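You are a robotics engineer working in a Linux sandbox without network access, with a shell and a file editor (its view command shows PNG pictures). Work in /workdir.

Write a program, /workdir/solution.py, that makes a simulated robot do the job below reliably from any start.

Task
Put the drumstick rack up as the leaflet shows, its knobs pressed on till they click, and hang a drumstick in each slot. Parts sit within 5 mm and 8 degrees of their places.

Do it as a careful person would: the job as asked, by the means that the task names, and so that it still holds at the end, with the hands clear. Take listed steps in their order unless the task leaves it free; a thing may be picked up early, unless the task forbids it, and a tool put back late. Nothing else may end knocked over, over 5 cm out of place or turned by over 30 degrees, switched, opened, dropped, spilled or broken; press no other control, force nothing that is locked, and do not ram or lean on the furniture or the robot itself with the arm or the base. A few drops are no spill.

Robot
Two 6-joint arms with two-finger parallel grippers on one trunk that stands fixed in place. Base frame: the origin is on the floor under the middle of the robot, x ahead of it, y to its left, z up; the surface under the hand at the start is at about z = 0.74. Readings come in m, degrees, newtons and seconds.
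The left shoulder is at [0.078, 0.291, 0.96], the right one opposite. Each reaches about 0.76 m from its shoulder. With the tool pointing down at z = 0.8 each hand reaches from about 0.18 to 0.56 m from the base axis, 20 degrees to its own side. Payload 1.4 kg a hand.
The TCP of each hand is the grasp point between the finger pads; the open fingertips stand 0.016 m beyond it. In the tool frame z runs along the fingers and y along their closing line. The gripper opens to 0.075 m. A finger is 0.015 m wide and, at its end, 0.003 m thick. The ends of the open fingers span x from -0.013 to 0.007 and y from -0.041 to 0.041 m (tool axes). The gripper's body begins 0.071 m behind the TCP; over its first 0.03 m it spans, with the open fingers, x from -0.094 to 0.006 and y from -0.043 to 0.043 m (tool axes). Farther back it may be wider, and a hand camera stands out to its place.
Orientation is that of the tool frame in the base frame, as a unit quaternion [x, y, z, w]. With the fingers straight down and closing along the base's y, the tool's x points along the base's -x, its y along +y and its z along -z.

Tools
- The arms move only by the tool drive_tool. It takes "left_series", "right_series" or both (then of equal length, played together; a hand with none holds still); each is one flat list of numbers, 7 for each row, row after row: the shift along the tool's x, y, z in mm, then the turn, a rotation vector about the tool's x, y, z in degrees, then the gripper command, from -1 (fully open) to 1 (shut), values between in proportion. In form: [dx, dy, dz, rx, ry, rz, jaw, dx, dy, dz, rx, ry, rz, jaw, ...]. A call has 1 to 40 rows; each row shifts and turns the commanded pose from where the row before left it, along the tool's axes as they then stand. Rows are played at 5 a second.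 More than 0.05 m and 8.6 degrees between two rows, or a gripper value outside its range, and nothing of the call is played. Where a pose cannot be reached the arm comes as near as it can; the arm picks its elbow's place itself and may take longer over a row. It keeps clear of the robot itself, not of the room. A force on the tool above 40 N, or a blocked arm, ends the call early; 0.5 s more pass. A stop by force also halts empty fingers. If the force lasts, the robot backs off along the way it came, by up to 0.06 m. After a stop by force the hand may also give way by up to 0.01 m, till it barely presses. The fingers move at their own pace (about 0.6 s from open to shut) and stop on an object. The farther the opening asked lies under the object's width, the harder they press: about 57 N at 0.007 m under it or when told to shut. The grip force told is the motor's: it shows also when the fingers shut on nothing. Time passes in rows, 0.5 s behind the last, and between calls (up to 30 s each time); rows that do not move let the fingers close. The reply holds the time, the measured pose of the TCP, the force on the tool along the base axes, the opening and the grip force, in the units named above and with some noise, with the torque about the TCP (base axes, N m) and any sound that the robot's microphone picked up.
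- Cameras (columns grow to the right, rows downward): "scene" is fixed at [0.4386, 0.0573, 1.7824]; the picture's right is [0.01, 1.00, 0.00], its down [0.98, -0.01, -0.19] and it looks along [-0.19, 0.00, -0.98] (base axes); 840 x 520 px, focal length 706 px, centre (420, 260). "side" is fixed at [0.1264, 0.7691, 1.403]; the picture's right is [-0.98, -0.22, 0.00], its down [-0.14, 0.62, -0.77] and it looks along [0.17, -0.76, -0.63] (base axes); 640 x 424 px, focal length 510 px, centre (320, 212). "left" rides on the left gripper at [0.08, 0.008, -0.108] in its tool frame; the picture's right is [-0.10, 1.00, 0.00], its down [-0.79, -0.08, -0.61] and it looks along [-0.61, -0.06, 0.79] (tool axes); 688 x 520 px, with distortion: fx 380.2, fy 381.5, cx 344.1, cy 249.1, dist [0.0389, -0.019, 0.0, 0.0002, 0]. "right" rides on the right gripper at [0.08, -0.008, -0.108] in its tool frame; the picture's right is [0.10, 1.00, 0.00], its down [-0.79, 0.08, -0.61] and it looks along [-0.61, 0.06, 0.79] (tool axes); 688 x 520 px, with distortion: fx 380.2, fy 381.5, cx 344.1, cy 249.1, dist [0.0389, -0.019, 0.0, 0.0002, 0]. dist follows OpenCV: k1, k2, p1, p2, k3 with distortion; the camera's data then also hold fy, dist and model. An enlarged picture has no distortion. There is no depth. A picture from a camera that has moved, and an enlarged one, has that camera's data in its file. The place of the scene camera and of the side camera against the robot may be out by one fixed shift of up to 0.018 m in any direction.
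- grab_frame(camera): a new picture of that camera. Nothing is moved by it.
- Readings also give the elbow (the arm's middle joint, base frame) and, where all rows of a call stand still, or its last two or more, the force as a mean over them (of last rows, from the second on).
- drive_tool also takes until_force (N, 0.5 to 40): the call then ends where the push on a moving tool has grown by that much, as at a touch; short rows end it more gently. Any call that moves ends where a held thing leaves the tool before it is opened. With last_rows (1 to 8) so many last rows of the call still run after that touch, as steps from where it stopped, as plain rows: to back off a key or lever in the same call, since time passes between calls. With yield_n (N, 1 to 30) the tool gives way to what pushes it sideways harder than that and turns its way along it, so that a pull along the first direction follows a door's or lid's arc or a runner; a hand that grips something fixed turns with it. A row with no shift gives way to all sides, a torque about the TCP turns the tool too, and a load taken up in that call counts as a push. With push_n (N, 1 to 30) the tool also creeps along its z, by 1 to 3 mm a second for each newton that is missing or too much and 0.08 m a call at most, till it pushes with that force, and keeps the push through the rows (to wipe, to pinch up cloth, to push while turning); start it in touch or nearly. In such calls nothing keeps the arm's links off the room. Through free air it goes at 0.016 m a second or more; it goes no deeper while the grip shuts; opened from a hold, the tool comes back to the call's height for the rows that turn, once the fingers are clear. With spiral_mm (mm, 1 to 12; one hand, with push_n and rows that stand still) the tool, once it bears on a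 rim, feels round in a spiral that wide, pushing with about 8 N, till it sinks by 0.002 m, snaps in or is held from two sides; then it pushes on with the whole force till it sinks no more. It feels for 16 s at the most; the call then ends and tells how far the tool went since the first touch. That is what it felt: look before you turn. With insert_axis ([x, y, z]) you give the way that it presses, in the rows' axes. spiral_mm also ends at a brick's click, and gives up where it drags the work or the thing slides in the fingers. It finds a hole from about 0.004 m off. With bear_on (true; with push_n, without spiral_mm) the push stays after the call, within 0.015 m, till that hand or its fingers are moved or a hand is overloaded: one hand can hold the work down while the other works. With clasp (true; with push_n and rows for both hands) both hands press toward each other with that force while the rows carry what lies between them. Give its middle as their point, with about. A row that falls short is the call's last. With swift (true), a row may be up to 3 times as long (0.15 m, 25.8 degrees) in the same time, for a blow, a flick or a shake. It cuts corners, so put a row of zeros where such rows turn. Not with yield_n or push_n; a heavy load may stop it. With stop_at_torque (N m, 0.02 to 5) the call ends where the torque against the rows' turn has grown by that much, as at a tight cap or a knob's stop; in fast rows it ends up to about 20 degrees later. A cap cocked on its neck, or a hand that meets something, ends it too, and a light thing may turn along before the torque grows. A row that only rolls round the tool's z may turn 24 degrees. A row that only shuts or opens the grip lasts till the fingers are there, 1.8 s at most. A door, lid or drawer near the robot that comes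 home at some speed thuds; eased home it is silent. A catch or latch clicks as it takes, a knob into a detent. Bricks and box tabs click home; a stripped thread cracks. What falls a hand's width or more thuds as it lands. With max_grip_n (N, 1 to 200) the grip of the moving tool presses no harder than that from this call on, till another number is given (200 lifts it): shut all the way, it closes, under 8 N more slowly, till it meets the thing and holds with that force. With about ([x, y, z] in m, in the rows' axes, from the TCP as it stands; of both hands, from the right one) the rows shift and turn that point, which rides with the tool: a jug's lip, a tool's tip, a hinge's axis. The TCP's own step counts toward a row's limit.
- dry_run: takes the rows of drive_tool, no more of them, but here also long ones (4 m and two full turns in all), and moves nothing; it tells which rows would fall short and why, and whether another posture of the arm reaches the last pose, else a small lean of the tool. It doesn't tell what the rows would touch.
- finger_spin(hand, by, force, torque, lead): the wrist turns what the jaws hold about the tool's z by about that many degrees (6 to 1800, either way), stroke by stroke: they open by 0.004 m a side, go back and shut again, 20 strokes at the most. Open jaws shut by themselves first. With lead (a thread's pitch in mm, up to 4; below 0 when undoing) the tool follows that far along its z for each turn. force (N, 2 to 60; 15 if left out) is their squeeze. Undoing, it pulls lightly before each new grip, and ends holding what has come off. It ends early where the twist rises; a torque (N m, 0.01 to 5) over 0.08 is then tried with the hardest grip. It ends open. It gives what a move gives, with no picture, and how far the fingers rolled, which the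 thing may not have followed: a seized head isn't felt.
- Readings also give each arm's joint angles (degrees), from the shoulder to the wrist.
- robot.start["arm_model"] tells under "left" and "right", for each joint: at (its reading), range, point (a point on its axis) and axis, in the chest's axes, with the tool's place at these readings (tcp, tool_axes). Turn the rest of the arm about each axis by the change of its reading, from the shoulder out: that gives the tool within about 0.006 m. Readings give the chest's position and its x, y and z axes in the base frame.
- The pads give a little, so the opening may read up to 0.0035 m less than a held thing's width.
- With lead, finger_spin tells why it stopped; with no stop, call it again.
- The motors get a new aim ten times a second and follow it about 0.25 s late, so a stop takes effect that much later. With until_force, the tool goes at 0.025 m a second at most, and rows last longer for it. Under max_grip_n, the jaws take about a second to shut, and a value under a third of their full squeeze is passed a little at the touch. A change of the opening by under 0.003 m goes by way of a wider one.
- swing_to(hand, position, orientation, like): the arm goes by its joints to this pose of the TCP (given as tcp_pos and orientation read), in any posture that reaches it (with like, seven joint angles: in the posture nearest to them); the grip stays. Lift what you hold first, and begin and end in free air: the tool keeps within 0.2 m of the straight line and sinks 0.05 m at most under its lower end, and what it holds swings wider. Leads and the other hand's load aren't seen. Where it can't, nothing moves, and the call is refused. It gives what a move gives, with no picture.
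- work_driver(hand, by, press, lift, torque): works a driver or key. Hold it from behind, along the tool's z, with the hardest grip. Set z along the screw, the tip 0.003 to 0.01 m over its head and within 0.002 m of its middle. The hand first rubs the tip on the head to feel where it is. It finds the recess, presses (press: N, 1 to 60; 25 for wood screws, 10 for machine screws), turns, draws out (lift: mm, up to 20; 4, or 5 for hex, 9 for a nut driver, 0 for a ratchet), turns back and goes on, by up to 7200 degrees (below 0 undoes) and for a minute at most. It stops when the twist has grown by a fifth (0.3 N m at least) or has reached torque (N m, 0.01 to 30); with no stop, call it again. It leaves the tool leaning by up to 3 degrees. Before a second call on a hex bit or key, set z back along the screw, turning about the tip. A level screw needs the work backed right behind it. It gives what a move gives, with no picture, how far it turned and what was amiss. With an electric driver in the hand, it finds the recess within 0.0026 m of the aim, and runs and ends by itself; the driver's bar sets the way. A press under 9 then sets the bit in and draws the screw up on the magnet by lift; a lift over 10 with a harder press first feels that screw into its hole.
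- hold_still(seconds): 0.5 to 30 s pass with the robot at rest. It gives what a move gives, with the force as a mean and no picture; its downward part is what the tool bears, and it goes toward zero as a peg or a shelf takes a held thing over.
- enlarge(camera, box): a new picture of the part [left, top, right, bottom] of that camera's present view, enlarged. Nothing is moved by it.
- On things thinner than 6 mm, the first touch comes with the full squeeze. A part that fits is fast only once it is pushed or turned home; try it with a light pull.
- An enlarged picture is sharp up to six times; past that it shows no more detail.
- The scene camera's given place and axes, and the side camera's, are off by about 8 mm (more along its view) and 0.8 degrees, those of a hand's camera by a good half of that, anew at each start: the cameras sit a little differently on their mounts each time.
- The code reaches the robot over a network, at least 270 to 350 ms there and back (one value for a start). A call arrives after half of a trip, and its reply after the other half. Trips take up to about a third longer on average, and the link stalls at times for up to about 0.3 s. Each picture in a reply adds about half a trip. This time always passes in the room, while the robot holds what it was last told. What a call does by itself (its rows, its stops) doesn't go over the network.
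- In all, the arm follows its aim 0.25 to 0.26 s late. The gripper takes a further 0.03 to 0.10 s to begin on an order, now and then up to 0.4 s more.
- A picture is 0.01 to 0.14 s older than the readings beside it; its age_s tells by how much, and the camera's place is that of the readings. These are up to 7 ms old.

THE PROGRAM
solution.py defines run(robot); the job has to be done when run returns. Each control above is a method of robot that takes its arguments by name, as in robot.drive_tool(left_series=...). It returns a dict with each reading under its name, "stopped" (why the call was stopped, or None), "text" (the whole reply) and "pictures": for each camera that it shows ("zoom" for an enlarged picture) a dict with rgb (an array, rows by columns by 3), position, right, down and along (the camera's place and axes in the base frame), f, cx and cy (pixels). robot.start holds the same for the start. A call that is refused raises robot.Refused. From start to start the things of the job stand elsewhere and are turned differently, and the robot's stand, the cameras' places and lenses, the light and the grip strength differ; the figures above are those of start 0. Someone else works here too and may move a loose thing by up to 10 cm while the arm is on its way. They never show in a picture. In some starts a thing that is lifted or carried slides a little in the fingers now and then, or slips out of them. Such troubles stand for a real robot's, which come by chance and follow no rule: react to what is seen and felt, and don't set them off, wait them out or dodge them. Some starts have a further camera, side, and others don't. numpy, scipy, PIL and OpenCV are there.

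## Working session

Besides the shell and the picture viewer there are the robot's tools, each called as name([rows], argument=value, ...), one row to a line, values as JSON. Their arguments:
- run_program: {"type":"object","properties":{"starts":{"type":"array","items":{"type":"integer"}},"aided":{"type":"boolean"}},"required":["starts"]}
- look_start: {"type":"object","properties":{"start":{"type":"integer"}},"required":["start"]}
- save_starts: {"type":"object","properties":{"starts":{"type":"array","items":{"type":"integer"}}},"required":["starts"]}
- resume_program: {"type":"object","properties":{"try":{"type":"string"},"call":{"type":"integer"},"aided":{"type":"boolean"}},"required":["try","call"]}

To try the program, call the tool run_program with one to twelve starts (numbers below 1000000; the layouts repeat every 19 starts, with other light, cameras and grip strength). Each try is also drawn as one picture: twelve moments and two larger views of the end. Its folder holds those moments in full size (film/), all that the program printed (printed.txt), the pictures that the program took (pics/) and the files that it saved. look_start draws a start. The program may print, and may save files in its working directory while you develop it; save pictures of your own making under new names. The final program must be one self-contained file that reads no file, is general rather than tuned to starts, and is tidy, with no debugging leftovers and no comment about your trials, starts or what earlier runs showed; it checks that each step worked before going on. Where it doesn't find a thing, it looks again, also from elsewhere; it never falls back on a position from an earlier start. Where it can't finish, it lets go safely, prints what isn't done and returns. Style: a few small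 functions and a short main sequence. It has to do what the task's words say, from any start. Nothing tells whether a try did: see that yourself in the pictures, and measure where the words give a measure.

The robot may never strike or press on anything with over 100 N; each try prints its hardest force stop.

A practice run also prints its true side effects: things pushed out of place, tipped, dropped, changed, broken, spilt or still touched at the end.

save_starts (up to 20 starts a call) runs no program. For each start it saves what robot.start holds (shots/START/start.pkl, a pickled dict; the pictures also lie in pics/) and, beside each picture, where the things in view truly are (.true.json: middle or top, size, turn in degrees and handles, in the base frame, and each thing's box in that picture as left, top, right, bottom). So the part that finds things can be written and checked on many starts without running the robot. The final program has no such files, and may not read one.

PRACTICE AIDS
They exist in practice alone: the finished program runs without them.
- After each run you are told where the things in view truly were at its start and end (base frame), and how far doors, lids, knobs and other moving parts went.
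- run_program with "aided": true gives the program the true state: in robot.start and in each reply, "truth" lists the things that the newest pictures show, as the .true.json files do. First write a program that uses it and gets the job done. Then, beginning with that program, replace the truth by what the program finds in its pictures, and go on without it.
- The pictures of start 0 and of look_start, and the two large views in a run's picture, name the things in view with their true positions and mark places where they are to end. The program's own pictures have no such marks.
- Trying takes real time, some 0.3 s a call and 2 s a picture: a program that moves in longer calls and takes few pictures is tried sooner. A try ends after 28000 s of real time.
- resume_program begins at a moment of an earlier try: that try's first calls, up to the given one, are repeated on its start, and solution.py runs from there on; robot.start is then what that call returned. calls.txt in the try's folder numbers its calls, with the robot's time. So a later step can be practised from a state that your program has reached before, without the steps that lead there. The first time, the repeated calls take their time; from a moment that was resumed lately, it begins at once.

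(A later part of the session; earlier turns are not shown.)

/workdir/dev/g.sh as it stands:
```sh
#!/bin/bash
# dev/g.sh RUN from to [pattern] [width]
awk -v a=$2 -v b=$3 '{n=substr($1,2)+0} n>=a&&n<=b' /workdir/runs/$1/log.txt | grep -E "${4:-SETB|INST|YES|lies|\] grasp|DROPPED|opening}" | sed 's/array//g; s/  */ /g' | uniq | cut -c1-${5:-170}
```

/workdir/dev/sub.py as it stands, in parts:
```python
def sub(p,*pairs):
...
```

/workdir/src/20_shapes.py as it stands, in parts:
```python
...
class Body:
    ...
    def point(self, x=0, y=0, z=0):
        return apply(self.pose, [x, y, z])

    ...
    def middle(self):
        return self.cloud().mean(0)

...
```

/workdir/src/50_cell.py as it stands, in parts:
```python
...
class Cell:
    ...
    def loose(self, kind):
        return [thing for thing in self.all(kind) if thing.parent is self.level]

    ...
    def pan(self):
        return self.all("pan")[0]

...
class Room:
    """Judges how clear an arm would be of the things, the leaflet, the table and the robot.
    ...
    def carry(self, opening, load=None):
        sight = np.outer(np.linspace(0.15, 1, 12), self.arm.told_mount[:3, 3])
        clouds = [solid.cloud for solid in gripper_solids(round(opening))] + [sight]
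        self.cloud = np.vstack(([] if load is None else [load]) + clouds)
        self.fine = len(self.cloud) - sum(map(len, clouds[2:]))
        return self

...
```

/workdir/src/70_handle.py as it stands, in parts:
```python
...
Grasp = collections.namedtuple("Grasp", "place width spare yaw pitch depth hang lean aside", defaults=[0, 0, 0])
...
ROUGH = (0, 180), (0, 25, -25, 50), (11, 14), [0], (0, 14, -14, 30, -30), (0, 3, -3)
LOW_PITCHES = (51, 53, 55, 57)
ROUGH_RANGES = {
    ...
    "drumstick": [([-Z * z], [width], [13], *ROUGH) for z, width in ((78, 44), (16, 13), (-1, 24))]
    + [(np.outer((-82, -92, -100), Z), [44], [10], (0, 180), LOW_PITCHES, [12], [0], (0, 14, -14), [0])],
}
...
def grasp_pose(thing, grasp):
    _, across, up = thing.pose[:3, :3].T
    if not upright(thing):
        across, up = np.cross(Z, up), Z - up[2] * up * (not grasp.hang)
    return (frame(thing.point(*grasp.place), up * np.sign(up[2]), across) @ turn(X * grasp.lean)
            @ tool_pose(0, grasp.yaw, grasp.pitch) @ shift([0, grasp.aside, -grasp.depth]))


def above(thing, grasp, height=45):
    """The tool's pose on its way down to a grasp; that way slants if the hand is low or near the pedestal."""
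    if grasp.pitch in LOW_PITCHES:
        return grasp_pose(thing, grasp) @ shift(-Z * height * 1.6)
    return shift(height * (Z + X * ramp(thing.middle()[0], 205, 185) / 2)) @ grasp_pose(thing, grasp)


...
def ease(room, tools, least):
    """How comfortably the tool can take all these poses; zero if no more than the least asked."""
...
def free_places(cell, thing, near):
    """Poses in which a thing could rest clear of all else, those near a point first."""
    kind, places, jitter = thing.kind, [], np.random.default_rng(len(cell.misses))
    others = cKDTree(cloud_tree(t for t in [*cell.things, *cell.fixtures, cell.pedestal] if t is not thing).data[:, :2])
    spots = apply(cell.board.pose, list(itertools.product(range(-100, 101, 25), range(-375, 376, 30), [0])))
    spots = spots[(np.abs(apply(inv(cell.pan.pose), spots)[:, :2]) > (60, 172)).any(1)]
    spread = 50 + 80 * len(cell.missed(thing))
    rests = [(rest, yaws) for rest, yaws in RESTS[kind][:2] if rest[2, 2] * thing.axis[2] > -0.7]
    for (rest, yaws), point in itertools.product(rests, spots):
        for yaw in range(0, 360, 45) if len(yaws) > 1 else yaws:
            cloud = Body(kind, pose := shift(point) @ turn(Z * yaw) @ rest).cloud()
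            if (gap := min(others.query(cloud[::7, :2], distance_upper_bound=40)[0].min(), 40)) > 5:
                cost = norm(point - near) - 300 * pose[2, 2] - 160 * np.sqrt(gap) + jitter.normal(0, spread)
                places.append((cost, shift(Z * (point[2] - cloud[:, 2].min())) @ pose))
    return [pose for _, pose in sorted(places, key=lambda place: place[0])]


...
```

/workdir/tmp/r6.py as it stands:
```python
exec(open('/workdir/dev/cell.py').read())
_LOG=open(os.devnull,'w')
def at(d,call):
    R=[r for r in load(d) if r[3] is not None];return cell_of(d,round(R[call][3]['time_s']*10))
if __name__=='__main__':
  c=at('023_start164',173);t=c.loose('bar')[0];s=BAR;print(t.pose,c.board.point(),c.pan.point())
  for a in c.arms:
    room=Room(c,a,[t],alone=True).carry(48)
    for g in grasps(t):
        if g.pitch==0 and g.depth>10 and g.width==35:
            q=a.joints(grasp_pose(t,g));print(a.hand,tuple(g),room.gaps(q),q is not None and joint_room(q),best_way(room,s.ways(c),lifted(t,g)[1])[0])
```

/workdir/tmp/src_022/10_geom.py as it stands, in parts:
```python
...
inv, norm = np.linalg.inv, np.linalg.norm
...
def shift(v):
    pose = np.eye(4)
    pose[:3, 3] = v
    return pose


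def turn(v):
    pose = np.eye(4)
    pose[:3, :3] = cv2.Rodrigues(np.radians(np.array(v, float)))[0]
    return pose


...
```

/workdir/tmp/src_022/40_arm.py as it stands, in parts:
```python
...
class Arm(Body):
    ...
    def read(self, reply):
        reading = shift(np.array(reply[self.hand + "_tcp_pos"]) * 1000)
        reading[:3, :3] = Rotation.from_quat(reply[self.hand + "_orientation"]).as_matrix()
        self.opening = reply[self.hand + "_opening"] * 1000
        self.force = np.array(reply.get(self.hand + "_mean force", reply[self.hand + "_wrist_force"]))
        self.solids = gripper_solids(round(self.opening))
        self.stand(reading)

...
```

```bash
cd /workdir && cat > tmp/r8.py <<'E'
__name__='x';exec(open('/workdir/tmp/r6.py').read())
for d,call in (('166',651),('163',335)):
  c=at('023_start'+d,call);t=min(c.loose('drumstick'),key=lambda t:norm(t.middle()-c.pan.point()))
  print(d,c.pan.point(),t.point(),t.middle(),[(x.kind,x.point().round().tolist()) for x in c.rack])
  for a in c.arms:
    room=Room(c,a,[t],alone=True).carry(54)
    res=[]
    for z,yaw,p,dp,lean in itertools.product((-82,-92,-100,-106),(0,180),(46,49,51,53,55,57,60,64),(12,14),(0,14,-14,28,-28)):
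        g=Grasp(Z*z,44,10,yaw,p,dp,0,lean,0);e=ease(room,[grasp_pose(t,g)],.1)
        if e: res.append((round(e,1),z,yaw,p,dp,lean,[round(ease(room,[grasp_pose(t,g)@shift(-Z*h)],.1),1) for h in (15,30,45,60,75)]))
    print(a.hand,len(res));[print('  ',r) for r in sorted(res,reverse=True)[:6]]
E
python tmp/r8.py | sed 's/np.float64//g'
```

```text
166 [419.66  19.82 757.17] [492.87 120.06 780.02] [430.94 126.73 781.27] [('pan', [420.0, 20.0, 757.0]), ('post', [420.0, -130.0, 761.0]), ('post', [419.0, 170.0, 761.0]), ('bar', [420.0, 20.0, 901.0]), ('knob', [420.0, 170.0, 910.0]), ('knob', [420.0, -130.0, 911.0]), ('drumstick', [421.0, 20.0, 916.0]), ('drumstick', [421.0, 73.0, 916.0]), ('drumstick', [420.0, -33.0, 916.0]), ('drumstick', [422.0, -86.0, 916.0])]
left 28
   (14, -106, 0, 55, 14, 0, [14, 14, (3.5), 0, 0])
   (14, -106, 0, 55, 12, 0, [14, 14, (5.1), 0, 0])
   ((13.4), -106, 0, 53, 14, -14, [14, (13.3), (6.5), 0, 0])
   ((10.2), -106, 0, 55, 14, 14, [14, 14, (1.7), 0, 0])
   ((10.2), -106, 0, 55, 14, -14, [14, (11.7), (4.9), 0, 0])
   ((10.1), -106, 0, 53, 12, -14, [14, (13.6), (9.1), 0, 0])
right 25
   (14, -106, 0, 55, 14, 0, [14, 14, 14, 0, 0])
   (14, -106, 0, 55, 12, 0, [14, 14, 14, 0, 0])
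   ((13.4), -106, 0, 53, 14, -14, [14, 14, 14, 0, 0])
   ((10.2), -106, 0, 55, 14, -14, [14, 14, 14, 0, 0])
   ((10.1), -106, 0, 55, 14, 14, [14, 14, 14, 0, 0])
   ((10.1), -106, 0, 53, 12, -14, [14, 14, 14, 0, 0])
163 [420.22 119.42 757.01] [503.55  69.14 778.94] [441.34  72.   780.68] [('pan', [420.0, 119.0, 757.0]), ('post', [420.0, -30.0, 761.0]), ('post', [420.0, 269.0, 761.0]), ('bar', [420.0, 119.0, 901.0]), ('knob', [420.0, -30.0, 911.0]), ('knob', [421.0, 269.0, 910.0])]
left 2
   ((9.6), -106, 0, 57, 14, 0, [14, 14, 14, 0, 0])
   ((4.4), -106, 0, 57, 12, 0, [14, 14, 14, 0, 0])
right 2
   ((9.6), -106, 0, 57, 14, 0, [14, 14, 14, (6.8), 0])
   ((4.4), -106, 0, 57, 12, 0, [14, 14, 14, (10.2), 0])
```

```bash
cd /workdir && cat > tmp/e1.py <<'E'
exec(open('/workdir/dev/sub.py').read())
sub('70','return grasp_pose(thing, grasp) @ shift(-Z * height * 1.6)','return shift(height * (1.6 * Z - 2.3 * X)) @ grasp_pose(thing, grasp._replace(pitch=grasp.pitch - height / 2))',
 '.min(), 40)) > 5:','.min(), 40)) > 10:','(-82, -92, -100)','(-84, -94, -103)')
E
python tmp/e1.py && ./build.sh && sed -i 's/\[grasp_pose(t,g)@shift(-Z\*h)\],.1),1) for h in (15,30,45,60,75)/[above(t,g,h)],.1),1) for h in (4,9,18,27,36,45)/; s/(-82,-92,-100,-106)/(-84,-94,-103)/; s/(46,49,51,53,55,57,60,64)/LOW_PITCHES/' tmp/r8.py && python tmp/r8.py | sed 's/np.float64//g'; time timeout 550 python tmp/r7.py 166/651 163/335; grep -n "drumstick" src/20_shapes.py
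```

```text
2023 solution.py
166 [419.66  19.82 757.17] [492.87 120.06 780.02] [430.94 126.73 781.27] [('pan', [420.0, 20.0, 757.0]), ('post', [420.0, -130.0, 761.0]), ('post', [419.0, 170.0, 761.0]), ('bar', [420.0, 20.0, 901.0]), ('knob', [420.0, 170.0, 910.0]), ('knob', [420.0, -130.0, 911.0]), ('drumstick', [421.0, 20.0, 916.0]), ('drumstick', [421.0, 73.0, 916.0]), ('drumstick', [420.0, -33.0, 916.0]), ('drumstick', [422.0, -86.0, 916.0])]
left 14
   ((12.1), -103, 0, 55, 14, 0, [14, 14, (4.4), 0, 14, 14])
   ((10.1), -103, 0, 55, 14, 14, [14, 14, (2.8), 0, (6.4), 14])
   ((10.0), -103, 0, 55, 14, -14, [14, 14, (5.8), (3.4), (11.4), 14])
   ((8.3), -103, 0, 53, 14, 28, [14, 14, (2.2), 0, (0.6), 14])
   ((7.5), -103, 0, 57, 14, 0, [14, 14, (3.3), 0, (7.7), 14])
   ((6.8), -103, 0, 55, 12, 0, [(12.4), 14, (5.8), (1.3), 14, 14])
right 12
   ((12.1), -103, 0, 55, 14, 0, [14, 14, 14, (5.4), 14, 14])
   ((10.0), -103, 0, 55, 14, -14, [14, 14, 14, (8.1), 0, 0])
   ((9.9), -103, 0, 55, 14, 14, [14, 14, 14, (3.2), 14, 14])
   ((8.1), -103, 0, 53, 14, 28, [14, 14, 14, (2.4), (6.1), 14])
   ((7.4), -103, 0, 57, 14, 0, [14, 14, 14, (2.6), 14, 14])
   ((6.8), -103, 0, 55, 12, 0, [(12.4), 14, 14, (9.3), 14, 14])
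163 [420.22 119.42 757.01] [503.55  69.14 778.94] [441.34  72.   780.68] [('pan', [420.0, 119.0, 757.0]), ('post', [420.0, -30.0, 761.0]), ('post', [420.0, 269.0, 761.0]), ('bar', [420.0, 119.0, 901.0]), ('knob', [420.0, -30.0, 911.0]), ('knob', [421.0, 269.0, 910.0])]
left 1
   ((0.6), -103, 0, 57, 14, 0, [(6.8), 14, 14, (5.0), (13.4), 14])
right 1
   ((0.6), -103, 0, 57, 14, 0, [(6.8), 14, 14, (10.1), 14, 14])
166/651 [430.94 126.73 781.27] [ 0.99 -0.11 -0.02] direct 0.0
  rough 3.3 ('right', (array([  -0.,   -0., -103.]), 44, 10, 0, 55, 12, 0, 0, 0))
  pick right (array([  -0.,   -0., -103.]), 44, 10, 0, 55, 12, 0, 0, 0)
  route in True
  to [432.33 362.69 770.93] [ 0.71  0.71 -0.07] -135 route out True
   True 13s
163/335 [441.34  72.   780.68] [ 1.   -0.04 -0.03] direct 0.0
  rough 0.0 None
   False 10s
   False 14s
[(270.0, -229.0, 90), (295.0, -92.0, -90), (295.0, -32.0, -90), (420.0, -92.0, -90), (257.0, -64.0, 45), (374.0, -146.0, 180), (334.0, 163.0, -135), (295.0, -2.0, -90), (333.0, -214.0, 135), (316.0, -236.0, 0), (321.0, 71.0, 90), (295.0, -139.0, 90)]
88:# The board's origin is on its top, a drumstick's in its knuckle, other parts' on their underside.
100:    "drumstick": [lathe([(-116.7, 3.3, 4), (-115.5, 7.9, 9.5), (-112.5, 12, 14.5), (-107.5, 15, 18),
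real	0m28.340s
user	0m28.231s
sys	0m0.104s
```

```bash
cd /workdir && cat > tmp/e1.py <<'E'
exec(open('/workdir/dev/sub.py').read())
sub('70','(-84, -94, -103)','(-86, -96, -106)','LOW_PITCHES, [12]','LOW_PITCHES, [13]','(51, 53, 55, 57)','(51, 53, 55, 57, 59)')
E
python tmp/e1.py && ./build.sh && timeout 550 python tmp/r7.py 166/651 163/335 163/507; sed -n 85,156p src/20_shapes.py
```

```text
2023 solution.py
166/651 [430.94 126.73 781.27] [ 0.99 -0.11 -0.02] direct 0.0
  rough 2.6 ('right', (array([  -0.,   -0., -106.]), 44, 10, 0, 53, 13, 0, 0, 0))
  pick right (array([  -0.,   -0., -106.]), 44, 10, 0, 53, 13, 0, 0, 0)
  route in True
  to [432.33 362.69 770.93] [ 0.71  0.71 -0.07] -135 route out True
   True 15s
163/335 [441.34  72.   780.68] [ 1.   -0.04 -0.03] direct 0.0
  rough 3.1 ('right', (array([  -0.,   -0., -106.]), 44, 10, 0, 57, 13, 0, 0, 0))
  pick left (array([  -0.,   -0., -106.]), 44, 10, 0, 57, 13, 0, 0, 0)
  route in True
  to [ 295.3  -139.45  770.75] [-0.   -1.   -0.07] 90 route out True
   True 16s
163/507 [441.02  72.44 780.02] [ 1.   -0.04 -0.01] direct 0.0
  rough 1.5 ('left', (array([  -0.,   -0., -106.]), 44, 10, 0, 55, 13, 0, 0, 0))
  pick left (array([  -0.,   -0., -106.]), 44, 10, 0, 55, 13, 0, 0, 0)
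  route in True
  to [ 295.28 -139.42  770.33] [-0.   -1.   -0.07] 90 route out True
   True 19s
            for x, y, half in teeth + [(9.5, y, 10) for y in SLOT_Y]]


# The board's origin is on its top, a drumstick's in its knuckle, other parts' on their underside.
SHAPES = {
    "board": [prism(rounded_rectangle(149.6, 439.4, 1), -BOARD_THICK, -1.8, "yellow", slack=1.0, hides=False)],
    "tray": [prism(rounded_rectangle(140.2, 115.2, 14.5), 12.7, 12.8, "steel", slack=1.5, hides=False)],
    "pan": [prism(rounded_rectangle(60, 172.2, 12), 14.9, 15, "steel", slack=1.0, hides=False),
            prism(rounded_rectangle(56, 168.2, 8), 13.9, 14, "steel", slack=None, hides=False)]
    + [lathe([(3.6, 11.7), (SOCKET_TOP, 11.7)], "steel", (0, y)) for y in POST_Y]
    + [lathe([(32.5, 6.2), (32.6, 6.2)], "bore", (0, y), slack=0.6, hides=False) for y in POST_Y],
    "post": [lathe([(0, 5), (1, 6), (POST_SHOULDER, 6), (POST_SHOULDER, 4), (157.5, 4), (POST_LENGTH, 2.5)],
                   "chrome")],
    "bar": [prism(bar_corners(), 0, BAR_THICK, "red", hides=False), *bar_tiles()],
    "knob": [lathe([(0, 11), (16, 11), (KNOB_HEIGHT, 7)], "black")],
    "drumstick": [lathe([(-116.7, 3.3, 4), (-115.5, 7.9, 9.5), (-112.5, 12, 14.5), (-107.5, 15, 18),
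                         (-94.5, 18.4, 22.2), (-80.5, 19, 22.8), (-59, 15.8, 19), (-36, 8.8, 10.5),
                         (-24.5, 5.7, 6.8), (-18.5, 5.3, 6.3), (-8, 5.5, 6.5), (-6.5, 7.5, 7.5), (-4, 12, 12),
                         (4, 11.8, 11.8), (7.5, 9.3, 9.3), (9, 7, 7), (9.5, 5, 5)], "skin", slack=0.5)],
    "leaflet": [prism([(0, -210), (297, -210), (297, 210), (0, 210)], -3, 0, "paper", slack=1.5, hides=False)],
    "post holder": [block([(z - 3, 0, 16, -11, 11), (z + 3, 0, 16, -11, 11)], "yellow") for z in (15, 125)],
    "bar holder": [block([(-8, -31, 31, y - 4, y + 4), (6, -31, 31, y - 4, y + 4)], "yellow") for y in (-80, 80)],
    "pedestal": [block([(795, -80, 162, y, y + 144), (857, -80, 162, y, y + 144)]) for y in range(-432, 432, 144)],
    "upper arm": [block([(-35, -36, 36, -45, 45), (300, -36, 36, -45, 45)])],
    "forearm": [block([(25, a, a + 70, -42, 42), (95, a, a + 70, -42, 42)]) for a in range(0, 280, 70)],
    "wrist": [block([(-32, -32, 40, -38, 38), (30, -32, 106, -38, 38), (92, 0, 106, -32, 32)])],
    "palm": [block([(-87, -94, 7, -43, 43), (-63, -94, 7, -43, 43)]),
             lathe([(-200, 31), (-87, 31)], None, (-44, 0), sides=10),
             block([(-124, -15, 75, -15, 15), (-114, -15, 75, -15, 15)]),
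             block([(-133, 73, 103, -21, 21), (-103, 73, 103, -21, 21)])],
}
FINGER = [(-64, -93, 7.5, 2.5, 23.6), (-54.2, -93, 7.5, 2.5, 24), (-44, -66.5, 7.3, 2.5, 20.15),
          (-31, -48.5, 7.1, 2.4, 14.9), (-11.6, -30.5, 6.9, 0.9, 7.05), (15, -7, 6.5, 0, 2.6), (16, -4, 4.7, 0, 1.6)]


class Body:
    """Something placed relative to a parent: a part, a piece of the robot or a camera."""

    def __init__(self, kind, state=np.eye(4), parent=None):
        self.kind, self.state, self.parent, self.solids = kind, state, parent, SHAPES.get(kind, [])

    @property
    def pose(self):
        return self.parent.pose @ self.state if self.parent else self.state

    def step(self, start, twist):
        self.state = nudged(start, twist)

    def slopes(self):
        return twist_slopes(self.parent.pose[:3, :3] if self.parent else np.eye(3), self.point())

    def point(self, x=0, y=0, z=0):
        return apply(self.pose, [x, y, z])

    @property
    def axis(self):
        return self.pose[:3, 2]

    def middle(self):
        return self.cloud().mean(0)

    def cloud(self):
        return apply(self.pose, np.vstack([solid.cloud for solid in self.solids]))


@functools.cache
def gripper_solids(opening):
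    half = opening / 2
    return [block([(z, a, b, half + c, half + d) for z, a, b, c, d in FINGER], "black"),
            block([(z, a, b, -half - d, -half - c) for z, a, b, c, d in FINGER], "black"), *SHAPES["palm"]]
```

View /workdir/start0/pics/000_scene.png

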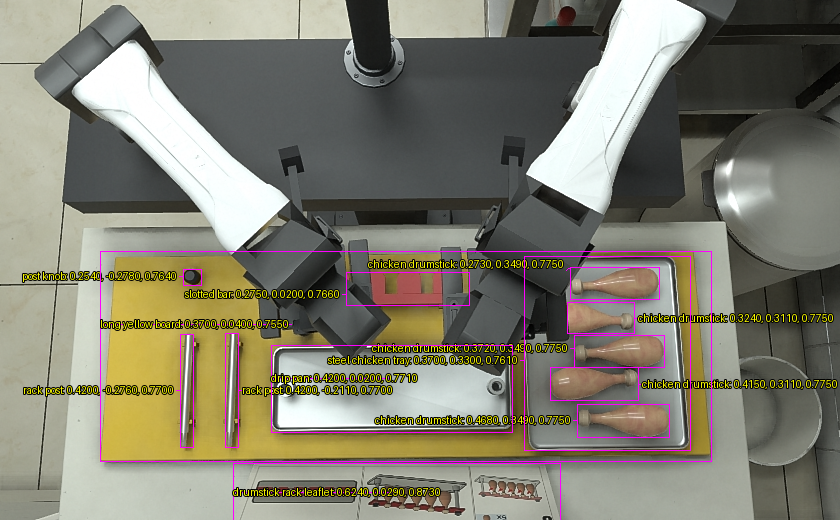

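```bash
cd /workdir && cat src/60_find.py
```

```text
# ---------------------------------------------------------------- the rack

# How a part goes on the rack: the height of its seat over the underside of what bears it; its way
# to the seat; the points where it enters and how well these must be known; how closely it sits.
Fitting = collections.namedtuple("Fitting", "height way mouths tolerance doubt")
PIN_LENGTH = POST_LENGTH - POST_SHOULDER
FITTINGS = {
    "post": Fitting(SOCKET_FLOOR, np.outer((54, 39, 32.5, 24, 9), Z), [(0, 0, SOCKET_TOP - SOCKET_FLOOR)],
                    0.6, (0.3, 0.3, 0.3, 0.3, 0.3, 0)),
    "bar": Fitting(SOCKET_FLOOR + POST_SHOULDER, np.outer((50, 31, 23.5, 13, 1), Z),
                   [(0, y, PIN_LENGTH) for y in POST_Y], 0.7, (1.2, 1.2, 0.4, 0.15, 0.5, 0.4)),
    "knob": Fitting(POST_SHOULDER + BAR_THICK, np.outer((36, 20, 13.5, 4), Z), [(0, 0, PIN_LENGTH - BAR_THICK)],
                    0.6, (0.7, 0.7, 1.2, 0.5, 0.5, 0)),
    "drumstick": Fitting(BAR_THICK + 6, [(-64, 0, 12), (-44, 0, 9), (-32, 0, 9), (-12, 0, 9), (1, 0, 6)],
                         [(-10, 0, 0)], 1.0, (3, 1.5, 0.7, 1.5, 2.5, 3)),
}
SPINS = {"post": range(0, 360, 5), "bar": [0], "knob": range(0, 360, 10), "drumstick": [0, 180]}


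class Seat(collections.namedtuple("Seat", "name kind y below", defaults=[None])):
    """A place on the rack for a thing of one kind, y along the pan or the thing in the seat below."""

    def base(self, cell):
        return self.below.occupant(cell) if self.below else next(iter(cell.all("pan")), None)

    def pose(self, cell):
        return self.base(cell).pose @ shift([0, self.y, FITTINGS[self.kind].height])

    def ways(self, cell):
        way = self.pose(cell) @ [shift(place) for place in FITTINGS[self.kind].way]
        return [way @ turn(Z * spin) for spin in SPINS[self.kind]]

    def misfit(self, cell, thing, offset=0):
        """How far a thing is from the seat, at the points where it enters."""
        points = np.array(FITTINGS[self.kind].mouths) * Y
        return norm(apply(inv(self.pose(cell)) @ thing.pose, points) - points - offset, axis=1).max()

    def occupant(self, cell):
        things = cell.rack if self.base(cell) else []
        return next((t for t in things if t.kind == self.kind and self.misfit(cell, t) < 26), None)

    def done(self, cell):
        thing = self.occupant(cell)
        return thing and self.misfit(cell, thing) < 4.5 and (thing in cell.fitted or self.kind != "knob")


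POSTS = [Seat(f"{side} post", "post", y) for side, y in zip(SIDE, POST_Y)]
BAR = Seat("bar", "bar", 0)
KNOBS = [Seat(f"{side} knob", "knob", 0, post) for side, post in zip(SIDE, POSTS)]
SLOTS = [Seat(f"drumstick {k} from the right", "drumstick", y, BAR) for k, y in enumerate(SLOT_Y, 1)]
SEATS = [*POSTS, BAR, *KNOBS, *SLOTS]


# ---------------------------------------------------------------- finding things

COUNTS = {"board": 1, "pan": 1, "tray": 1, "bar": 1, "post": 2, "knob": 2, "drumstick": 5}
LANDMARKS = ("board", "bar", "pan", "tray")
# For each kind: the ways it can rest on the board, each with the headings to try.
RESTS = {
    "board": [(np.eye(4), range(-21, 22, 3))],
    "pan": [(np.eye(4), range(-40, 41, 4))],
    "tray": [(np.eye(4), range(-40, 41, 5))],
    "bar": [(shift(Z * 6), range(0, 360, 4))],
    "post": [(frame(Z * 12, X, Y) @ shift(-Z * 80), range(0, 360, 5))],
    "knob": [(np.eye(4), [0]), (frame(Z * 11, X, Y) @ shift(-Z * 10), range(0, 360, 20)),
             (frame(Z * KNOB_HEIGHT, -Z, Y), [0])],
    "drumstick": [(frame(Z * 21, X - 0.07 * Z, Y) @ shift(Z * 54), range(0, 360, 8))],
}
LYING_DOUBT = {**dict.fromkeys(LANDMARKS, (8, 8, 0.2, 0.03, 0.03, 3)), "bar": (6, 6, 6, 2, 4, 3),
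               "post": (6, 6, 7, 3, 3, 3), "knob": (5, 5, 1.5, 0.5, 0.5, 10), "drumstick": (6, 6, 4, 4, 4, 5)}
ASTRAY_DOUBT = {"post": (1, 1, 10, 1, 1, 0), "bar": (6, 6, 10, 3, 3, 2), "knob": (10, 10, 6, 2, 2, 0),
                "drumstick": (10, 4, 3, 4, 6, 15)}
GRIP_DOUBT = {**dict.fromkeys(FITTINGS, (2, 0.4, 2, 1, 5, 1)), "knob": (1.5, 0.3, 1.5, 0.5, 0.8, 0.5)}
POST_FLIPS = [frame(Z * length, -Z, Y) for length in (POST_LENGTH, POST_SHOULDER)]
# Where a hand looks, to its side of the board's middle; from how far; its yaw, pitch and roll.
VIEWPOINTS = ((200, 430, 5, 12, 0), (60, 330, 45, 35, 10), (220, 300, -35, 3, 0), (100, 270, 10, 25, 45))


def leeway(cell, thing):
    """What moves when a thing strays from where it is thought to be, and about how far."""
    if thing in cell.loads:
        return thing.parent, 2.5 * np.array(GRIP_DOUBT[thing.kind])
    if thing.parent is cell.level:
        return thing, np.minimum(LYING_DOUBT[thing.kind], (8, 8, 2.5, 1.5, 1.5, 10))
    return thing, 2.5 * np.array(FITTINGS[thing.kind].doubt)


def follow(cell, thing, views):
    """Notes it if the views show a thing clearly better some way off; a held one may have swung far."""
    bodies, (mover, doubt) = cell.rack if thing is cell.pan else [thing], leeway(cell, thing)
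    shade(views, cell.limbs + [other for other in cell.things if other is not thing])
    before, near = mover.state, align(views, bodies, 0 * doubt, mover)
    for swing in (0, 25, -25, 50, -50, 75, -75) if thing in cell.loads and near < 0.4 else [0]:
        mover.state = before @ turn(Y * swing)
        if align(views, bodies, doubt, mover) > max(near + 0.12, 0.5):
            log("strayed YES", thing.kind, round(near, 2), twist_between(before, mover.state))
            cell.belief.track(mover, doubt / 2)
            cell.belief.fit(views, bodies)
            return
    mover.state = before


def expect(cell, *things):
    if cell.belief.match(*things, benefit=1) < (0.24 if things[0] in cell.loose("post") else 0.36):
        raise Setback(f"the {things[0].kind} is not where it should be")


def ground(cell):
    """Raises those ends of loose posts that seem to have sunk into what they lie on."""
    for post in cell.loose("post"):
        ends = apply(post.pose, np.outer((0, POST_SHOULDER), Z))
        ends += np.outer(np.maximum(6 - floor_gap(ends, floors(cell)), 0), Z)
        post.state = inv(post.parent.pose) @ frame(ends[0], ends[1] - ends[0], post.pose[:3, 1])


def confirm(cell, thing, *views):
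    """Studies the views; it is a setback if they show that the thing is not about where it was."""
    cell.study(*views)
    follow(cell, thing, views)
    expect(cell, thing)
    ground(cell)


def lookalikes(cell, kind):
    """Where other edges could be taken for a thing of this kind: views without it, and things not in those."""
    if kind != "post":
        return [], cKDTree(np.zeros((1, 2)))
    moved = [thing for thing in cell.things if norm(thing.state - cell.first_places.get(thing, 0)) > 3]
    return cell.first_views, cKDTree(cloud_tree([cell.pedestal, *moved]).data[:, :2])


def candidates(cell, views, kind, margin):
    """Likely poses of a loose thing, up to margin beside the board, each with a handicap."""
    corners = np.array([(0, -800), (760, 800)]) if kind == "board" or not cell.all("board") else cell.board.cloud()[:, :2]
    area = corners.min(0) - margin, corners.max(0) + margin
    earlier, taken = lookalikes(cell, kind)
    for rank, (rest, yaws) in enumerate(RESTS[kind]):
        spots = spot(views, earlier, kind, shift(Z * cell.level.point()) @ rest, yaws, area, taken)[:COUNTS[kind] + 3]
        for pose, score in spots:
            yield pose, 0.15 * (rank > 0) + (spots[0][1] - score) * (kind in LANDMARKS)
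            yield from ((pose @ flip, 0) for flip in POST_FLIPS * (kind == "post"))


def oddity(cell, views, thing):
    """What speaks against a small thing lying there: its colour, its height or its place."""
    if thing.kind in LANDMARKS:
        return 0
    (inside, outside), cloud = colouring(views, thing), apply(inv(cell.board.pose), thing.cloud())
    beside, (earlier, taken) = box_gap(cloud * (1, 1, 0), *BOARD).mean() > 0, lookalikes(cell, thing.kind)
    then, now = (align(shown, [Body(thing.kind, thing.pose)], (1, 1, 1, 0, 0, 0)) for shown in (earlier, earlier and views))
    mistaken = max(np.mean(taken.query(thing.cloud()[:, :2])[0] < 8), ramp(then / (now + 0.01), 0.3, 0.85))
    log("   odd", thing.kind, thing.middle().round(), round(then, 2), round(now, 2), round(inside, 2), round(outside, 2)) if earlier else 0
    faint = ramp(inside - outside, 0.4, 0.15) * (beside or not earlier) + ramp(inside, 0.6, 0.35)
    return 0.1 * beside + 0.5 * mistaken + 0.25 * (faint + ramp(abs(cloud[:, 2].min() - 5 + BOARD_THICK * beside), 10, 20))


def sightings(cell, views, kind, margin):
    """Things of a kind that the views may show, loose or on the rack: their score, body and seat."""
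    for pose, handicap in candidates(cell, views, kind, margin):
        thing = Body(kind, pose)
        yield align(views, [thing], LYING_DOUBT[kind]) - handicap - oddity(cell, views, thing), thing, None
    for seat in (seat for seat in SEATS if seat.kind == kind and seat.base(cell)):
        for doubt, handicap in ((2.5 * np.array(FITTINGS[kind].doubt), 0.05), (ASTRAY_DOUBT[kind], 0.15)):
            thing = Body(kind, seat.pose(cell))
            yield align(views, [thing], doubt) - handicap, thing, seat


def standing(cell, views, thing):
    """The score of a known thing; it has a head start, most of all on the rack."""
    match = align(views, [Body(thing.kind, thing.pose)], leeway(cell, thing)[1] / 10, benefit=0.6)
    return match + (0.15 - oddity(cell, views, thing) if thing.parent is cell.level else 0.25)


def overlap(thing, other):
    apart, near = (9, 3.5) if thing.kind == "post" else (21, 5)
    return (norm(thing.middle() - other.middle()) < apart
            or np.mean(cloud_tree([other]).query(thing.cloud())[0] < near) > 0.3)


def search_kind(cell, views, kind, margin):
    """Decides anew where the things of a kind are; the wider the margin, the less it takes."""
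    known = [thing for thing in cell.all(kind) if thing not in cell.loads]
    cell.things = [thing for thing in cell.things if thing not in known]
    shade(views + lookalikes(cell, kind)[0], cell.things)
    found = [(standing(cell, views, thing), thing, None) for thing in known] + [*sightings(cell, views, kind, margin)]
    log(kind, [(round(float(m), 2), *t.point().round().astype(int).tolist(), "K" * (t in known) + "S" * bool(s)) for m, t, s in sorted(found, key=lambda entry: -entry[0])][:2*COUNTS[kind]+3])
    for score, thing, seat in sorted(found, key=lambda entry: 0.1 * len(cell.missed(entry[1])) - entry[0]):
        apart = not any(overlap(thing, other) for other in cell.all(kind))
        if score > 0.55 - margin / 1500 and apart and len(cell.all(kind)) < COUNTS[kind]:
            cell.things.append(thing)
            if seat:
                cell.put(thing, cell.pan, FITTINGS[kind].doubt)
            elif thing not in known:
                cell.lay(thing, 1 if kind in LANDMARKS else 0.5)
    if kind in ("board", "pan") and not cell.all(kind):
        cell.things += known
    for thing in (thing for thing in cell.things if thing.parent in known):
        thing.parent = cell.pan


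def search(cell, views, kinds, margin=10):
    """Looks for the things of these kinds in frozen views, up to margin beside the board."""
    for view in views + cell.first_views * (not BAR.done(cell)):
        view.shade(cell.things)
        align([view], [t for t in cell.things if t not in cell.loads], (4, 4, 4, 0.5, 0.5, 0.5), view.camera)
    for kind in (kind for kind in kinds if kind != "post" or not BAR.done(cell)):
        search_kind(cell, views, kind, margin)
    ground(cell)


def overview(cell, number):
    """Frozen views of the board from one of the pairs of viewpoints, by the hands that are free."""
    aside, distance, yaw, pitch, roll = VIEWPOINTS[number]
    views = []
    for arm in (arm for arm in cell.arms if not arm.load):
        s = SIDE[arm.hand]
        room = Room(cell, arm).carry(FULL_OPENING)
        tools = (arm.looking(cell.board.point(x, -s * aside), distance, s * yaw, pitch, s * roll) for x in range(0, 90, 15))
        for tool in itertools.islice((tool for tool in tools if room.gap_at(tool) > 2 * SAFE_GAP), 1):
            arm.jaw = FULL_OPENING
            travel(cell, arm, tool)
            views += snapshots(cell, arm.camera)
    return views


def snapshots(cell, *cameras):
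    """Studies a wide view from each camera; returns those, frozen, whose camera's place is known."""
    views = [cell.picture(camera) for camera in cameras]
    for view in views:
        cell.study(view, least=0.5, guesses=12)
    return [view.frozen(cell.limbs) for view in views
            if any(np.trace(cell.belief.between(view.camera, thing, thing.point())) < 200 for thing in cell.things)]


def first_look(cell, attempt):
    """Finds the large things, each attempt from other places, and returns the views."""
    cell.drive(cell.left, STILL)
    for arm in cell.arms:
        glide(cell, arm, nudged(parked(arm), attempt * np.r_[20, 0, 25, 0, 0, -12 * SIDE[arm.hand]]), pace=0.7)
    views = [cell.picture(cell.scene).frozen(cell.limbs)]
    cell.things += [Body("board", pose) for pose, _ in candidates(cell, views, "board", 0)][:1]
    for kind in ("bar", "pan"):
        search_kind(cell, views, kind, 50 + 80 * attempt)
    cell.things = cell.all("bar") + cell.all("pan")
    views = snapshots(cell, *cell.wide)
    search(cell, views[1:] or views, LANDMARKS, 10 + 80 * attempt)
    if not (cell.all("board") and cell.all("pan")):
        raise Setback("the pan on its board is not to be seen")
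    return views


def all_found(cell):
    return len(cell.things) == sum(COUNTS.values())


def find_leaflet(cell, views):
    """Notes the middle and half the width of the stretch behind the board where the leaflet leans."""
    guesses = [Body("leaflet", cell.board.pose @ shift([153, y, -5]) @ turn(-Y * 59)) for y in range(-150, 151, 50)]
    match, leaflet = max(((align(views, [g], (6, 25, 2, 0, 2, 1.5)), g) for g in guesses), key=lambda trial: trial[0])
    if match > 0.6:
        cell.leaflet = apply(inv(cell.board.pose), leaflet.point())[1], 220


def survey(cell, views):
    """Finds the small things, and learns the arms' errors by looking in several postures."""
    for number in range(len(VIEWPOINTS)):
        with contextlib.suppress(Setback):
            views += overview(cell, number)
        if not all_found(cell):
            search(cell, views, COUNTS)
    find_leaflet(cell, views)
    cell.fixtures = [Body(thing.kind + " holder", thing.pose) for thing in cell.all("post") + cell.all("bar")]
    cell.first_places = {thing: thing.state for thing in cell.things}
    cell.first_views = [view.blanked(cell.all("post")) for view in views]


def take_stock(robot):
    """The cell with the things in it found; with none if the pan is nowhere to be seen."""
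    for attempt in range(3):
        with contextlib.suppress(Setback):
            cell = Cell(robot)
            survey(cell, first_look(cell, attempt))
            return cell
    return Cell(robot)


def look_again(cell):
    """Finds all things anew, from more places and farther around while any is missing."""
    for arm in (arm for arm in cell.arms if not arm.load):
        park(cell, arm)
    views = snapshots(cell, cell.scene)
    for number in range(len(VIEWPOINTS)):
        views += overview(cell, number)
        search(cell, views, COUNTS, margin=10 + 70 * number)
        if all_found(cell):
            break
```

```bash
cd /workdir && cat > tmp/e1.py <<'E'
exec(open('/workdir/dev/sub.py').read())
sub('70','    return [pose for _, pose in sorted(places, key=lambda place: place[0])]',
'''    holders = [holder for holder in cell.fixtures if holder.kind == "bar holder"] * (kind == "bar")
    places += [(0, holder.pose @ turn(Z * yaw)) for holder in holders for yaw in (0, 180)]
    return [pose for _, pose in sorted(places, key=lambda place: place[0])]''')
E
python tmp/e1.py && ./build.sh && timeout 550 python tmp/r7.py 164/173; python tmp/r6.py | sed 's/np.float64//g'; grep -n "0, 180\|def bar_corners" -A8 src/20_shapes.py | head -30
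```

```text
2025 solution.py
164/173 [329.51  68.44 760.99] [ 0. -0.  1.] direct 0.0
  rough 1.7 ('right', ((0, np.float64(132.5), 4.5), 48, 9, -90, 0, 14, 0, 0, 3))
  pick left ((-11, -26.5, 4.5), 35, 13, 180, -5, 13.5, 0, 0, 0)
  route in True
  to [273.1   69.62 762.65] [ 0. -0.  1.] -180 route out True
   True 13s
[[ -1.    -0.02   0.   332.1 ]
 [  0.02  -1.    -0.    68.39]
 [  0.    -0.     1.   756.48]
 [  0.     0.     0.     1.  ]] [370.36  88.75 757.  ] [419.69  69.28 756.72]
left ((-11, 26.5, 4.5), 35, 13, 0, 0, 13.5, 0, 0, 0) [-inf -inf -inf -inf] False 1.2511351625146574
left ((-11, 26.5, 4.5), 35, 13, 180, 0, 13.5, 0, 0, 0) [ 1.92  2.89   inf 69.49] 44.77144728903111 0
left ((-11, -26.5, 4.5), 35, 13, 0, 0, 13.5, 0, 0, 0) [-inf -inf -inf -inf] False 0
left ((-11, -26.5, 4.5), 35, 13, 180, 0, 13.5, 0, 0, 0) [ 1.86  2.92   inf 70.72] 49.263254843837444 0
right ((-11, 26.5, 4.5), 35, 13, 0, 0, 13.5, 0, 0, 0) [-inf -inf -inf -inf] False 0
right ((-11, 26.5, 4.5), 35, 13, 180, 0, 13.5, 0, 0, 0) [ 1.91  2.9    inf 77.86] 25.855785181230956 0
right ((-11, -26.5, 4.5), 35, 13, 0, 0, 13.5, 0, 0, 0) [-inf -inf -inf -inf] False 0
right ((-11, -26.5, 4.5), 35, 13, 180, 0, 13.5, 0, 0, 0) [ 1.85  2.93   inf 78.74] 10.67163339922687 0
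75:def bar_corners():
76-    notch = [(-23.8, 13), (-16.7, 8.95), (9, 8.95), (9, -8.95), (-16.7, -8.95), (-23.8, -13)]
77-    slots = [(x, y + slot) for slot in SLOT_Y[::-1] for x, y in notch]
78-    return [(-23.8, -167.7), (23.8, -167.7), (23.8, 167.7), (-23.8, 167.7)] + slots
79-
80-
81-def bar_tiles():
82-    """The bar in small pieces, by which to tell what it hides."""
83-    teeth = [(-23, y + 26.5, 17) for y in (-159, *SLOT_Y)] + [(-23, y, 9) for y in (-158.5, 158.5)]
```

resume_program(try="023_start164", call=173, aided=true)

```text
start 164: the program ran to its end; ended at 1384 s after 350 calls; force stops 0; side effects: none; picture: runs/024_start164/film.png
truly, at the start (base frame, m): rack post middle [0.42, -0.161, 0.77], turned -90.0 degrees; rack post middle [0.42, -0.226, 0.77], turned -90.0 degrees; slotted bar middle [0.275, 0.07, 0.766], turned -90.0 degrees; chicken drumstick middle [0.273, 0.399, 0.775], turned 3.0 degrees; chicken drumstick middle [0.324, 0.361, 0.775], turned 176.0 degrees; chicken drumstick middle [0.372, 0.399, 0.775], turned 2.0 degrees; chicken drumstick middle [0.415, 0.361, 0.775], turned -175.0 degrees; chicken drumstick middle [0.468, 0.399, 0.775], turned -2.0 degrees; post knob middle [0.314, -0.324, 0.764], turned -20.0 degrees; post knob middle [0.449, -0.259, 0.764], turned 4.0 degrees; steel chicken tray middle [0.37, 0.38, 0.761], turned -90.0 degrees; long yellow board middle [0.37, 0.09, 0.755], turned -90.0 degrees; drip pan middle [0.42, 0.07, 0.771], turned -90.0 degrees; drumstick rack leaflet middle [0.629, 0.055, 0.873], turned -89.0 degrees
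truly, at the end (base frame, m): rack post middle [0.42, 0.22, 0.838], turned 1.0 degrees; rack post middle [0.42, -0.08, 0.838], turned -45.0 degrees; slotted bar middle [0.421, 0.07, 0.902], turned 90.0 degrees; chicken drumstick middle [0.421, -0.036, 0.859], turned 90.0 degrees; chicken drumstick middle [0.42, 0.017, 0.859], turned 90.0 degrees; chicken drumstick middle [0.421, 0.069, 0.859], turned 91.0 degrees; chicken drumstick middle [0.42, 0.123, 0.859], turned 90.0 degrees; chicken drumstick middle [0.419, 0.175, 0.859], turned 91.0 degrees; post knob middle [0.42, 0.22, 0.917], turned -26.0 degrees; post knob middle [0.421, -0.08, 0.917], turned 5.0 degrees; steel chicken tray middle [0.37, 0.38, 0.761], turned -90.0 degrees
Setback: the knob is not where it should be
[]
```

resume_program(try="023_start166", call=651, aided=true)

```text
start 166: the program ran to its end; ended at 2533 s after 165 calls; force stops 0; side effects: none; picture: runs/025_start166/film.png
truly, at the start (base frame, m): rack post middle [0.42, -0.21, 0.77], turned -90.0 degrees; rack post middle [0.42, -0.275, 0.77], turned -90.0 degrees; slotted bar middle [0.275, 0.02, 0.766], turned -90.0 degrees; chicken drumstick middle [0.273, 0.349, 0.775], turned 3.0 degrees; chicken drumstick middle [0.324, 0.311, 0.775], turned 176.0 degrees; chicken drumstick middle [0.372, 0.349, 0.775], turned 2.0 degrees; chicken drumstick middle [0.414, 0.311, 0.775], turned -175.0 degrees; chicken drumstick middle [0.468, 0.349, 0.775], turned -2.0 degrees; post knob middle [0.399, -0.349, 0.764], turned -27.0 degrees; post knob middle [0.476, -0.328, 0.764], turned 47.0 degrees; long yellow board middle [0.37, 0.04, 0.755], turned -90.0 degrees; drip pan middle [0.42, 0.02, 0.771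], turned -90.0 degrees; steel chicken tray middle [0.37, 0.33, 0.761], turned -90.0 degrees; drumstick rack leaflet middle [0.629, 0.011, 0.873], turned -92.0 degrees
truly, at the end (base frame, m): rack post middle [0.42, -0.13, 0.838], turned 36.0 degrees; rack post middle [0.42, 0.17, 0.838], turned -40.0 degrees; slotted bar middle [0.421, 0.02, 0.902], turned -90.0 degrees; chicken drumstick middle [0.502, 0.11, 0.794], turned 78.0 degrees; chicken drumstick middle [0.422, 0.073, 0.859], turned 93.0 degrees; chicken drumstick middle [0.422, -0.086, 0.859], turned 88.0 degrees; chicken drumstick middle [0.422, -0.033, 0.859], turned 89.0 degrees; chicken drumstick middle [0.422, 0.02, 0.859], turned 90.0 degrees; post knob middle [0.42, -0.129, 0.917], turned -115.0 degrees; post knob middle [0.42, 0.17, 0.917], turned 48.0 degrees; steel chicken tray middle [0.37, 0.33, 0.761], turned -90.0 degrees
Setback: the fingers missed the drumstick
Setback: no loose drumstick is to be seen
Setback: no loose drumstick is to be seen
Setback: no loose drumstick is to be seen
Setback: no loose drumstick is to be seen
Setback: no loose drumstick is to be seen
Setback: no loose drumstick is to be seen
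Setback: no loose drumstick is to be seen
Setback: no loose drumstick is to be seen
Setback: no loose drumstick is to be seen
[Seat(name='drumstick 5 from the right', kind='drumstick', y=106, below=Seat(name='bar', kind='bar', y=0, below=None))]
```

resume_program(try="023_start163", call=335, aided=true)

```text
start 163: the program ran to its end; ended at 1601 s after 250 calls; force stops 0; side effects: none; picture: runs/026_start163/film.png
truly, at the start (base frame, m): rack post middle [0.42, -0.11, 0.77], turned -90.0 degrees; rack post middle [0.42, -0.175, 0.77], turned -90.0 degrees; slotted bar middle [0.275, 0.12, 0.766], turned -90.0 degrees; chicken drumstick middle [0.273, 0.449, 0.775], turned 3.0 degrees; chicken drumstick middle [0.324, 0.411, 0.775], turned 176.0 degrees; chicken drumstick middle [0.372, 0.449, 0.775], turned 2.0 degrees; chicken drumstick middle [0.414, 0.411, 0.775], turned -175.0 degrees; chicken drumstick middle [0.468, 0.449, 0.775], turned -2.0 degrees; post knob middle [0.472, -0.227, 0.764], turned 55.0 degrees; post knob middle [0.393, -0.277, 0.764], turned -36.0 degrees; long yellow board middle [0.37, 0.14, 0.755], turned -90.0 degrees; steel chicken tray middle [0.37, 0.43, 0.761], turned -90.0 degrees; drip pan middle [0.42, 0.12, 0.771], turned -90.0 degrees; drumstick rack leaflet middle [0.632, 0.022, 0.873], turned -90.0 degrees
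truly, at the end (base frame, m): rack post middle [0.42, -0.03, 0.838], turned -10.0 degrees; rack post middle [0.42, 0.27, 0.838], turned 1.0 degrees; slotted bar middle [0.42, 0.12, 0.902], turned -90.0 degrees; chicken drumstick middle [0.419, 0.013, 0.859], turned -91.0 degrees; chicken drumstick middle [0.421, 0.226, 0.859], turned -90.0 degrees; chicken drumstick middle [0.419, 0.12, 0.859], turned -90.0 degrees; chicken drumstick middle [0.42, 0.173, 0.859], turned 91.0 degrees; chicken drumstick middle [0.416, 0.067, 0.859], turned 95.0 degrees; post knob middle [0.42, 0.27, 0.917], turned 52.0 degrees; post knob middle [0.42, -0.029, 0.917], turned -167.0 degrees; steel chicken tray middle [0.37, 0.43, 0.761], turned -90.0 degrees; long yellow board middle [0.37, 0.14, 0.755], turned -90.0 degrees; drip pan middle [0.42, 0.12, 0.771], turned -90.0 degrees
Setback: no drumstick can be reached
Setback: the drumstick slipped out of the fingers
[]
```

```bash
cd /workdir && dev/g.sh 025_start166 0 60 "SETB|INST|YES|\] grasp|opening|at grasp"; echo; dev/g.sh 026_start163 0 120 "SETB|INST|YES|\] grasp|opening|at grasp"; echo; dev/g.sh 024_start164 0 400 "SETB|would meet"; ls runs/025_start166 | head -30 | tr '\n' ' '
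```

```text
[6 1767s] grasp 0 None None
[6 1767s] grasp 1.609760309684119 ('right', 'drumstick', ([492.7 , 120.41, 779.23])) (([ -0., -0., -106.]), 44, 10, 0, 53, 13, 0, 0, 0)
[6 1767s] grasp 0 None None
[6 1767s] grasp 1.2183248721783642 ('left', 'drumstick', ([492.7 , 120.41, 779.23])) (([ -0., -0., -106.]), 44, 10, 0, 53, 13, 0, 0, 0)
[6 1767s] grasp 11.078482571073396 ('left', 'drumstick', ([382.32, 286.46, 770.92])) (([0., 0., 1.]), 24, 9, 0, 6, 8, 15, 0, 0)
[14 1799s] at grasp [-0.54 0.51 -0.15 0.08 0.1 -0. ] [-0.48 0.13 1.85]
[15 1801s] opening 0.0 [-0.52 0.46 0.51]
[15 1801s] SETBACK the fingers missed the drumstick
[35 1906s] SETBACK no loose drumstick is to be seen
[51 1982s] SETBACK no loose drumstick is to be seen

[1 923s] grasp 9.932417561652517 ('left', 'drumstick', ([276.96, 395.84, 773.96])) (([0., 0., 1.]), 24, 9, 180, 0, 8, 25, 0, 0)
[6 941s] grasp 9.703834817706486 ('left', 'drumstick', ([276.88, 395.54, 773.92])) (([0., 0., 1.]), 24, 9, 180, 0, 8, 25, 0, 0)
[11 957s] at grasp [-0.12 -0.34 -0.13 0.07 -0.05 -0.26] [-0.57 0.05 1.6 ]
[12 959s] opening 25.8 [0.12 0.17 0.58]
[16 967s] strayed YES drumstick 0.56 [ 2.11 0.05 -0.3 0.02 -3.27 -0.1 ]
[35 1007s] INSTALLED drumstick 1 from the right 1.1365879645419108 [-0.72 -0.83 -0.31 -2.81 -0.25 -0.69]
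[36 1010s] grasp 11.443063317054127 ('left', 'drumstick', ([466.64, 395.11, 774.09])) (([0., 0., 1.]), 24, 9, 0, 0, 8, 15, 0, 0)
[40 1020s] grasp 11.568912631113168 ('left', 'drumstick', ([466.52, 395.06, 774.17])) (([0., 0., 1.]), 24, 9, 0, 0, 8, 15, 0, 0)
[45 1033s] at grasp [-0.18 -0.09 -0.22 -0.02 0.02 0.29] [-0.24 -0.1 1.29]
[46 1036s] opening 25.8 [-0.24 -0.21 1.95]
[70 1075s] INSTALLED drumstick 2 from the right 1.293255066696276 [-1.2 0.05 -0.48 0.53 -0.44 -1.54]
[71 1077s] grasp 11.153468513354966 ('left', 'drumstick', ([375.34, 394.77, 773.98])) (([0., 0., 1.]), 24, 9, 180, -5, 8, 15, 0, 0)
[75 1088s] grasp 11.89149871247711 ('left', 'drumstick', ([375.17, 394.78, 773.81])) (([0., 0., 1.]), 24, 9, 180, -5, 8, 15, 0, 0)
[80 1101s] at grasp [ 0.13 -0.68 -0.89 0.06 -0.17 -0.22] [ 0.04 -0.58 2.28]
[81 1104s] opening 25.8 [-1.36 -1.12 0.86]
[85 1111s] strayed YES drumstick 0.47 [-0.62 0.17 1.93 0.45 -1.73 0.3 ]
[104 1138s] INSTALLED drumstick 3 from the right 0.3689566773592987 [ 0.27 -0.08 -0.24 -0.6 0.14 -0.64]
[105 1140s] grasp 11.427863077476914 ('left', 'drumstick', ([409.9 , 463.75, 773.5 ])) (([0., 0., 1.]), 24, 9, 0, 0, 8, 15, 0, 0)
[109 1150s] grasp 11.357725112649913 ('left', 'drumstick', ([409.91, 463.81, 773.37])) (([0., 0., 1.]), 24, 9, 0, 0, 8, 15, 0, 0)
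[114 1162s] at grasp [ 0.09 -0.57 -0.91 -0.03 -0.12 -0.2 ] [ 0.07 -0.46 1.71]
[115 1164s] opening 25.8 [-0.37 -0.14 2.24]

[70 665s] SETBACK the knob is not where it should be
calls.txt cell_17550.pkl cell_19056.pkl cell_19823.pkl cell_20592.pkl cell_21369.pkl cell_22118.pkl cell_22896.pkl cell_23635.pkl cell_24408.pkl cell_25184.pkl film film.png first.pkl log.txt pics printed.txt rec.pkl solution.py v003.jpg v005.jpg v006.jpg v008.jpg v010.jpg v022.jpg v024.jpg v026.jpg v028.jpg v030.jpg v032.jpg 
```

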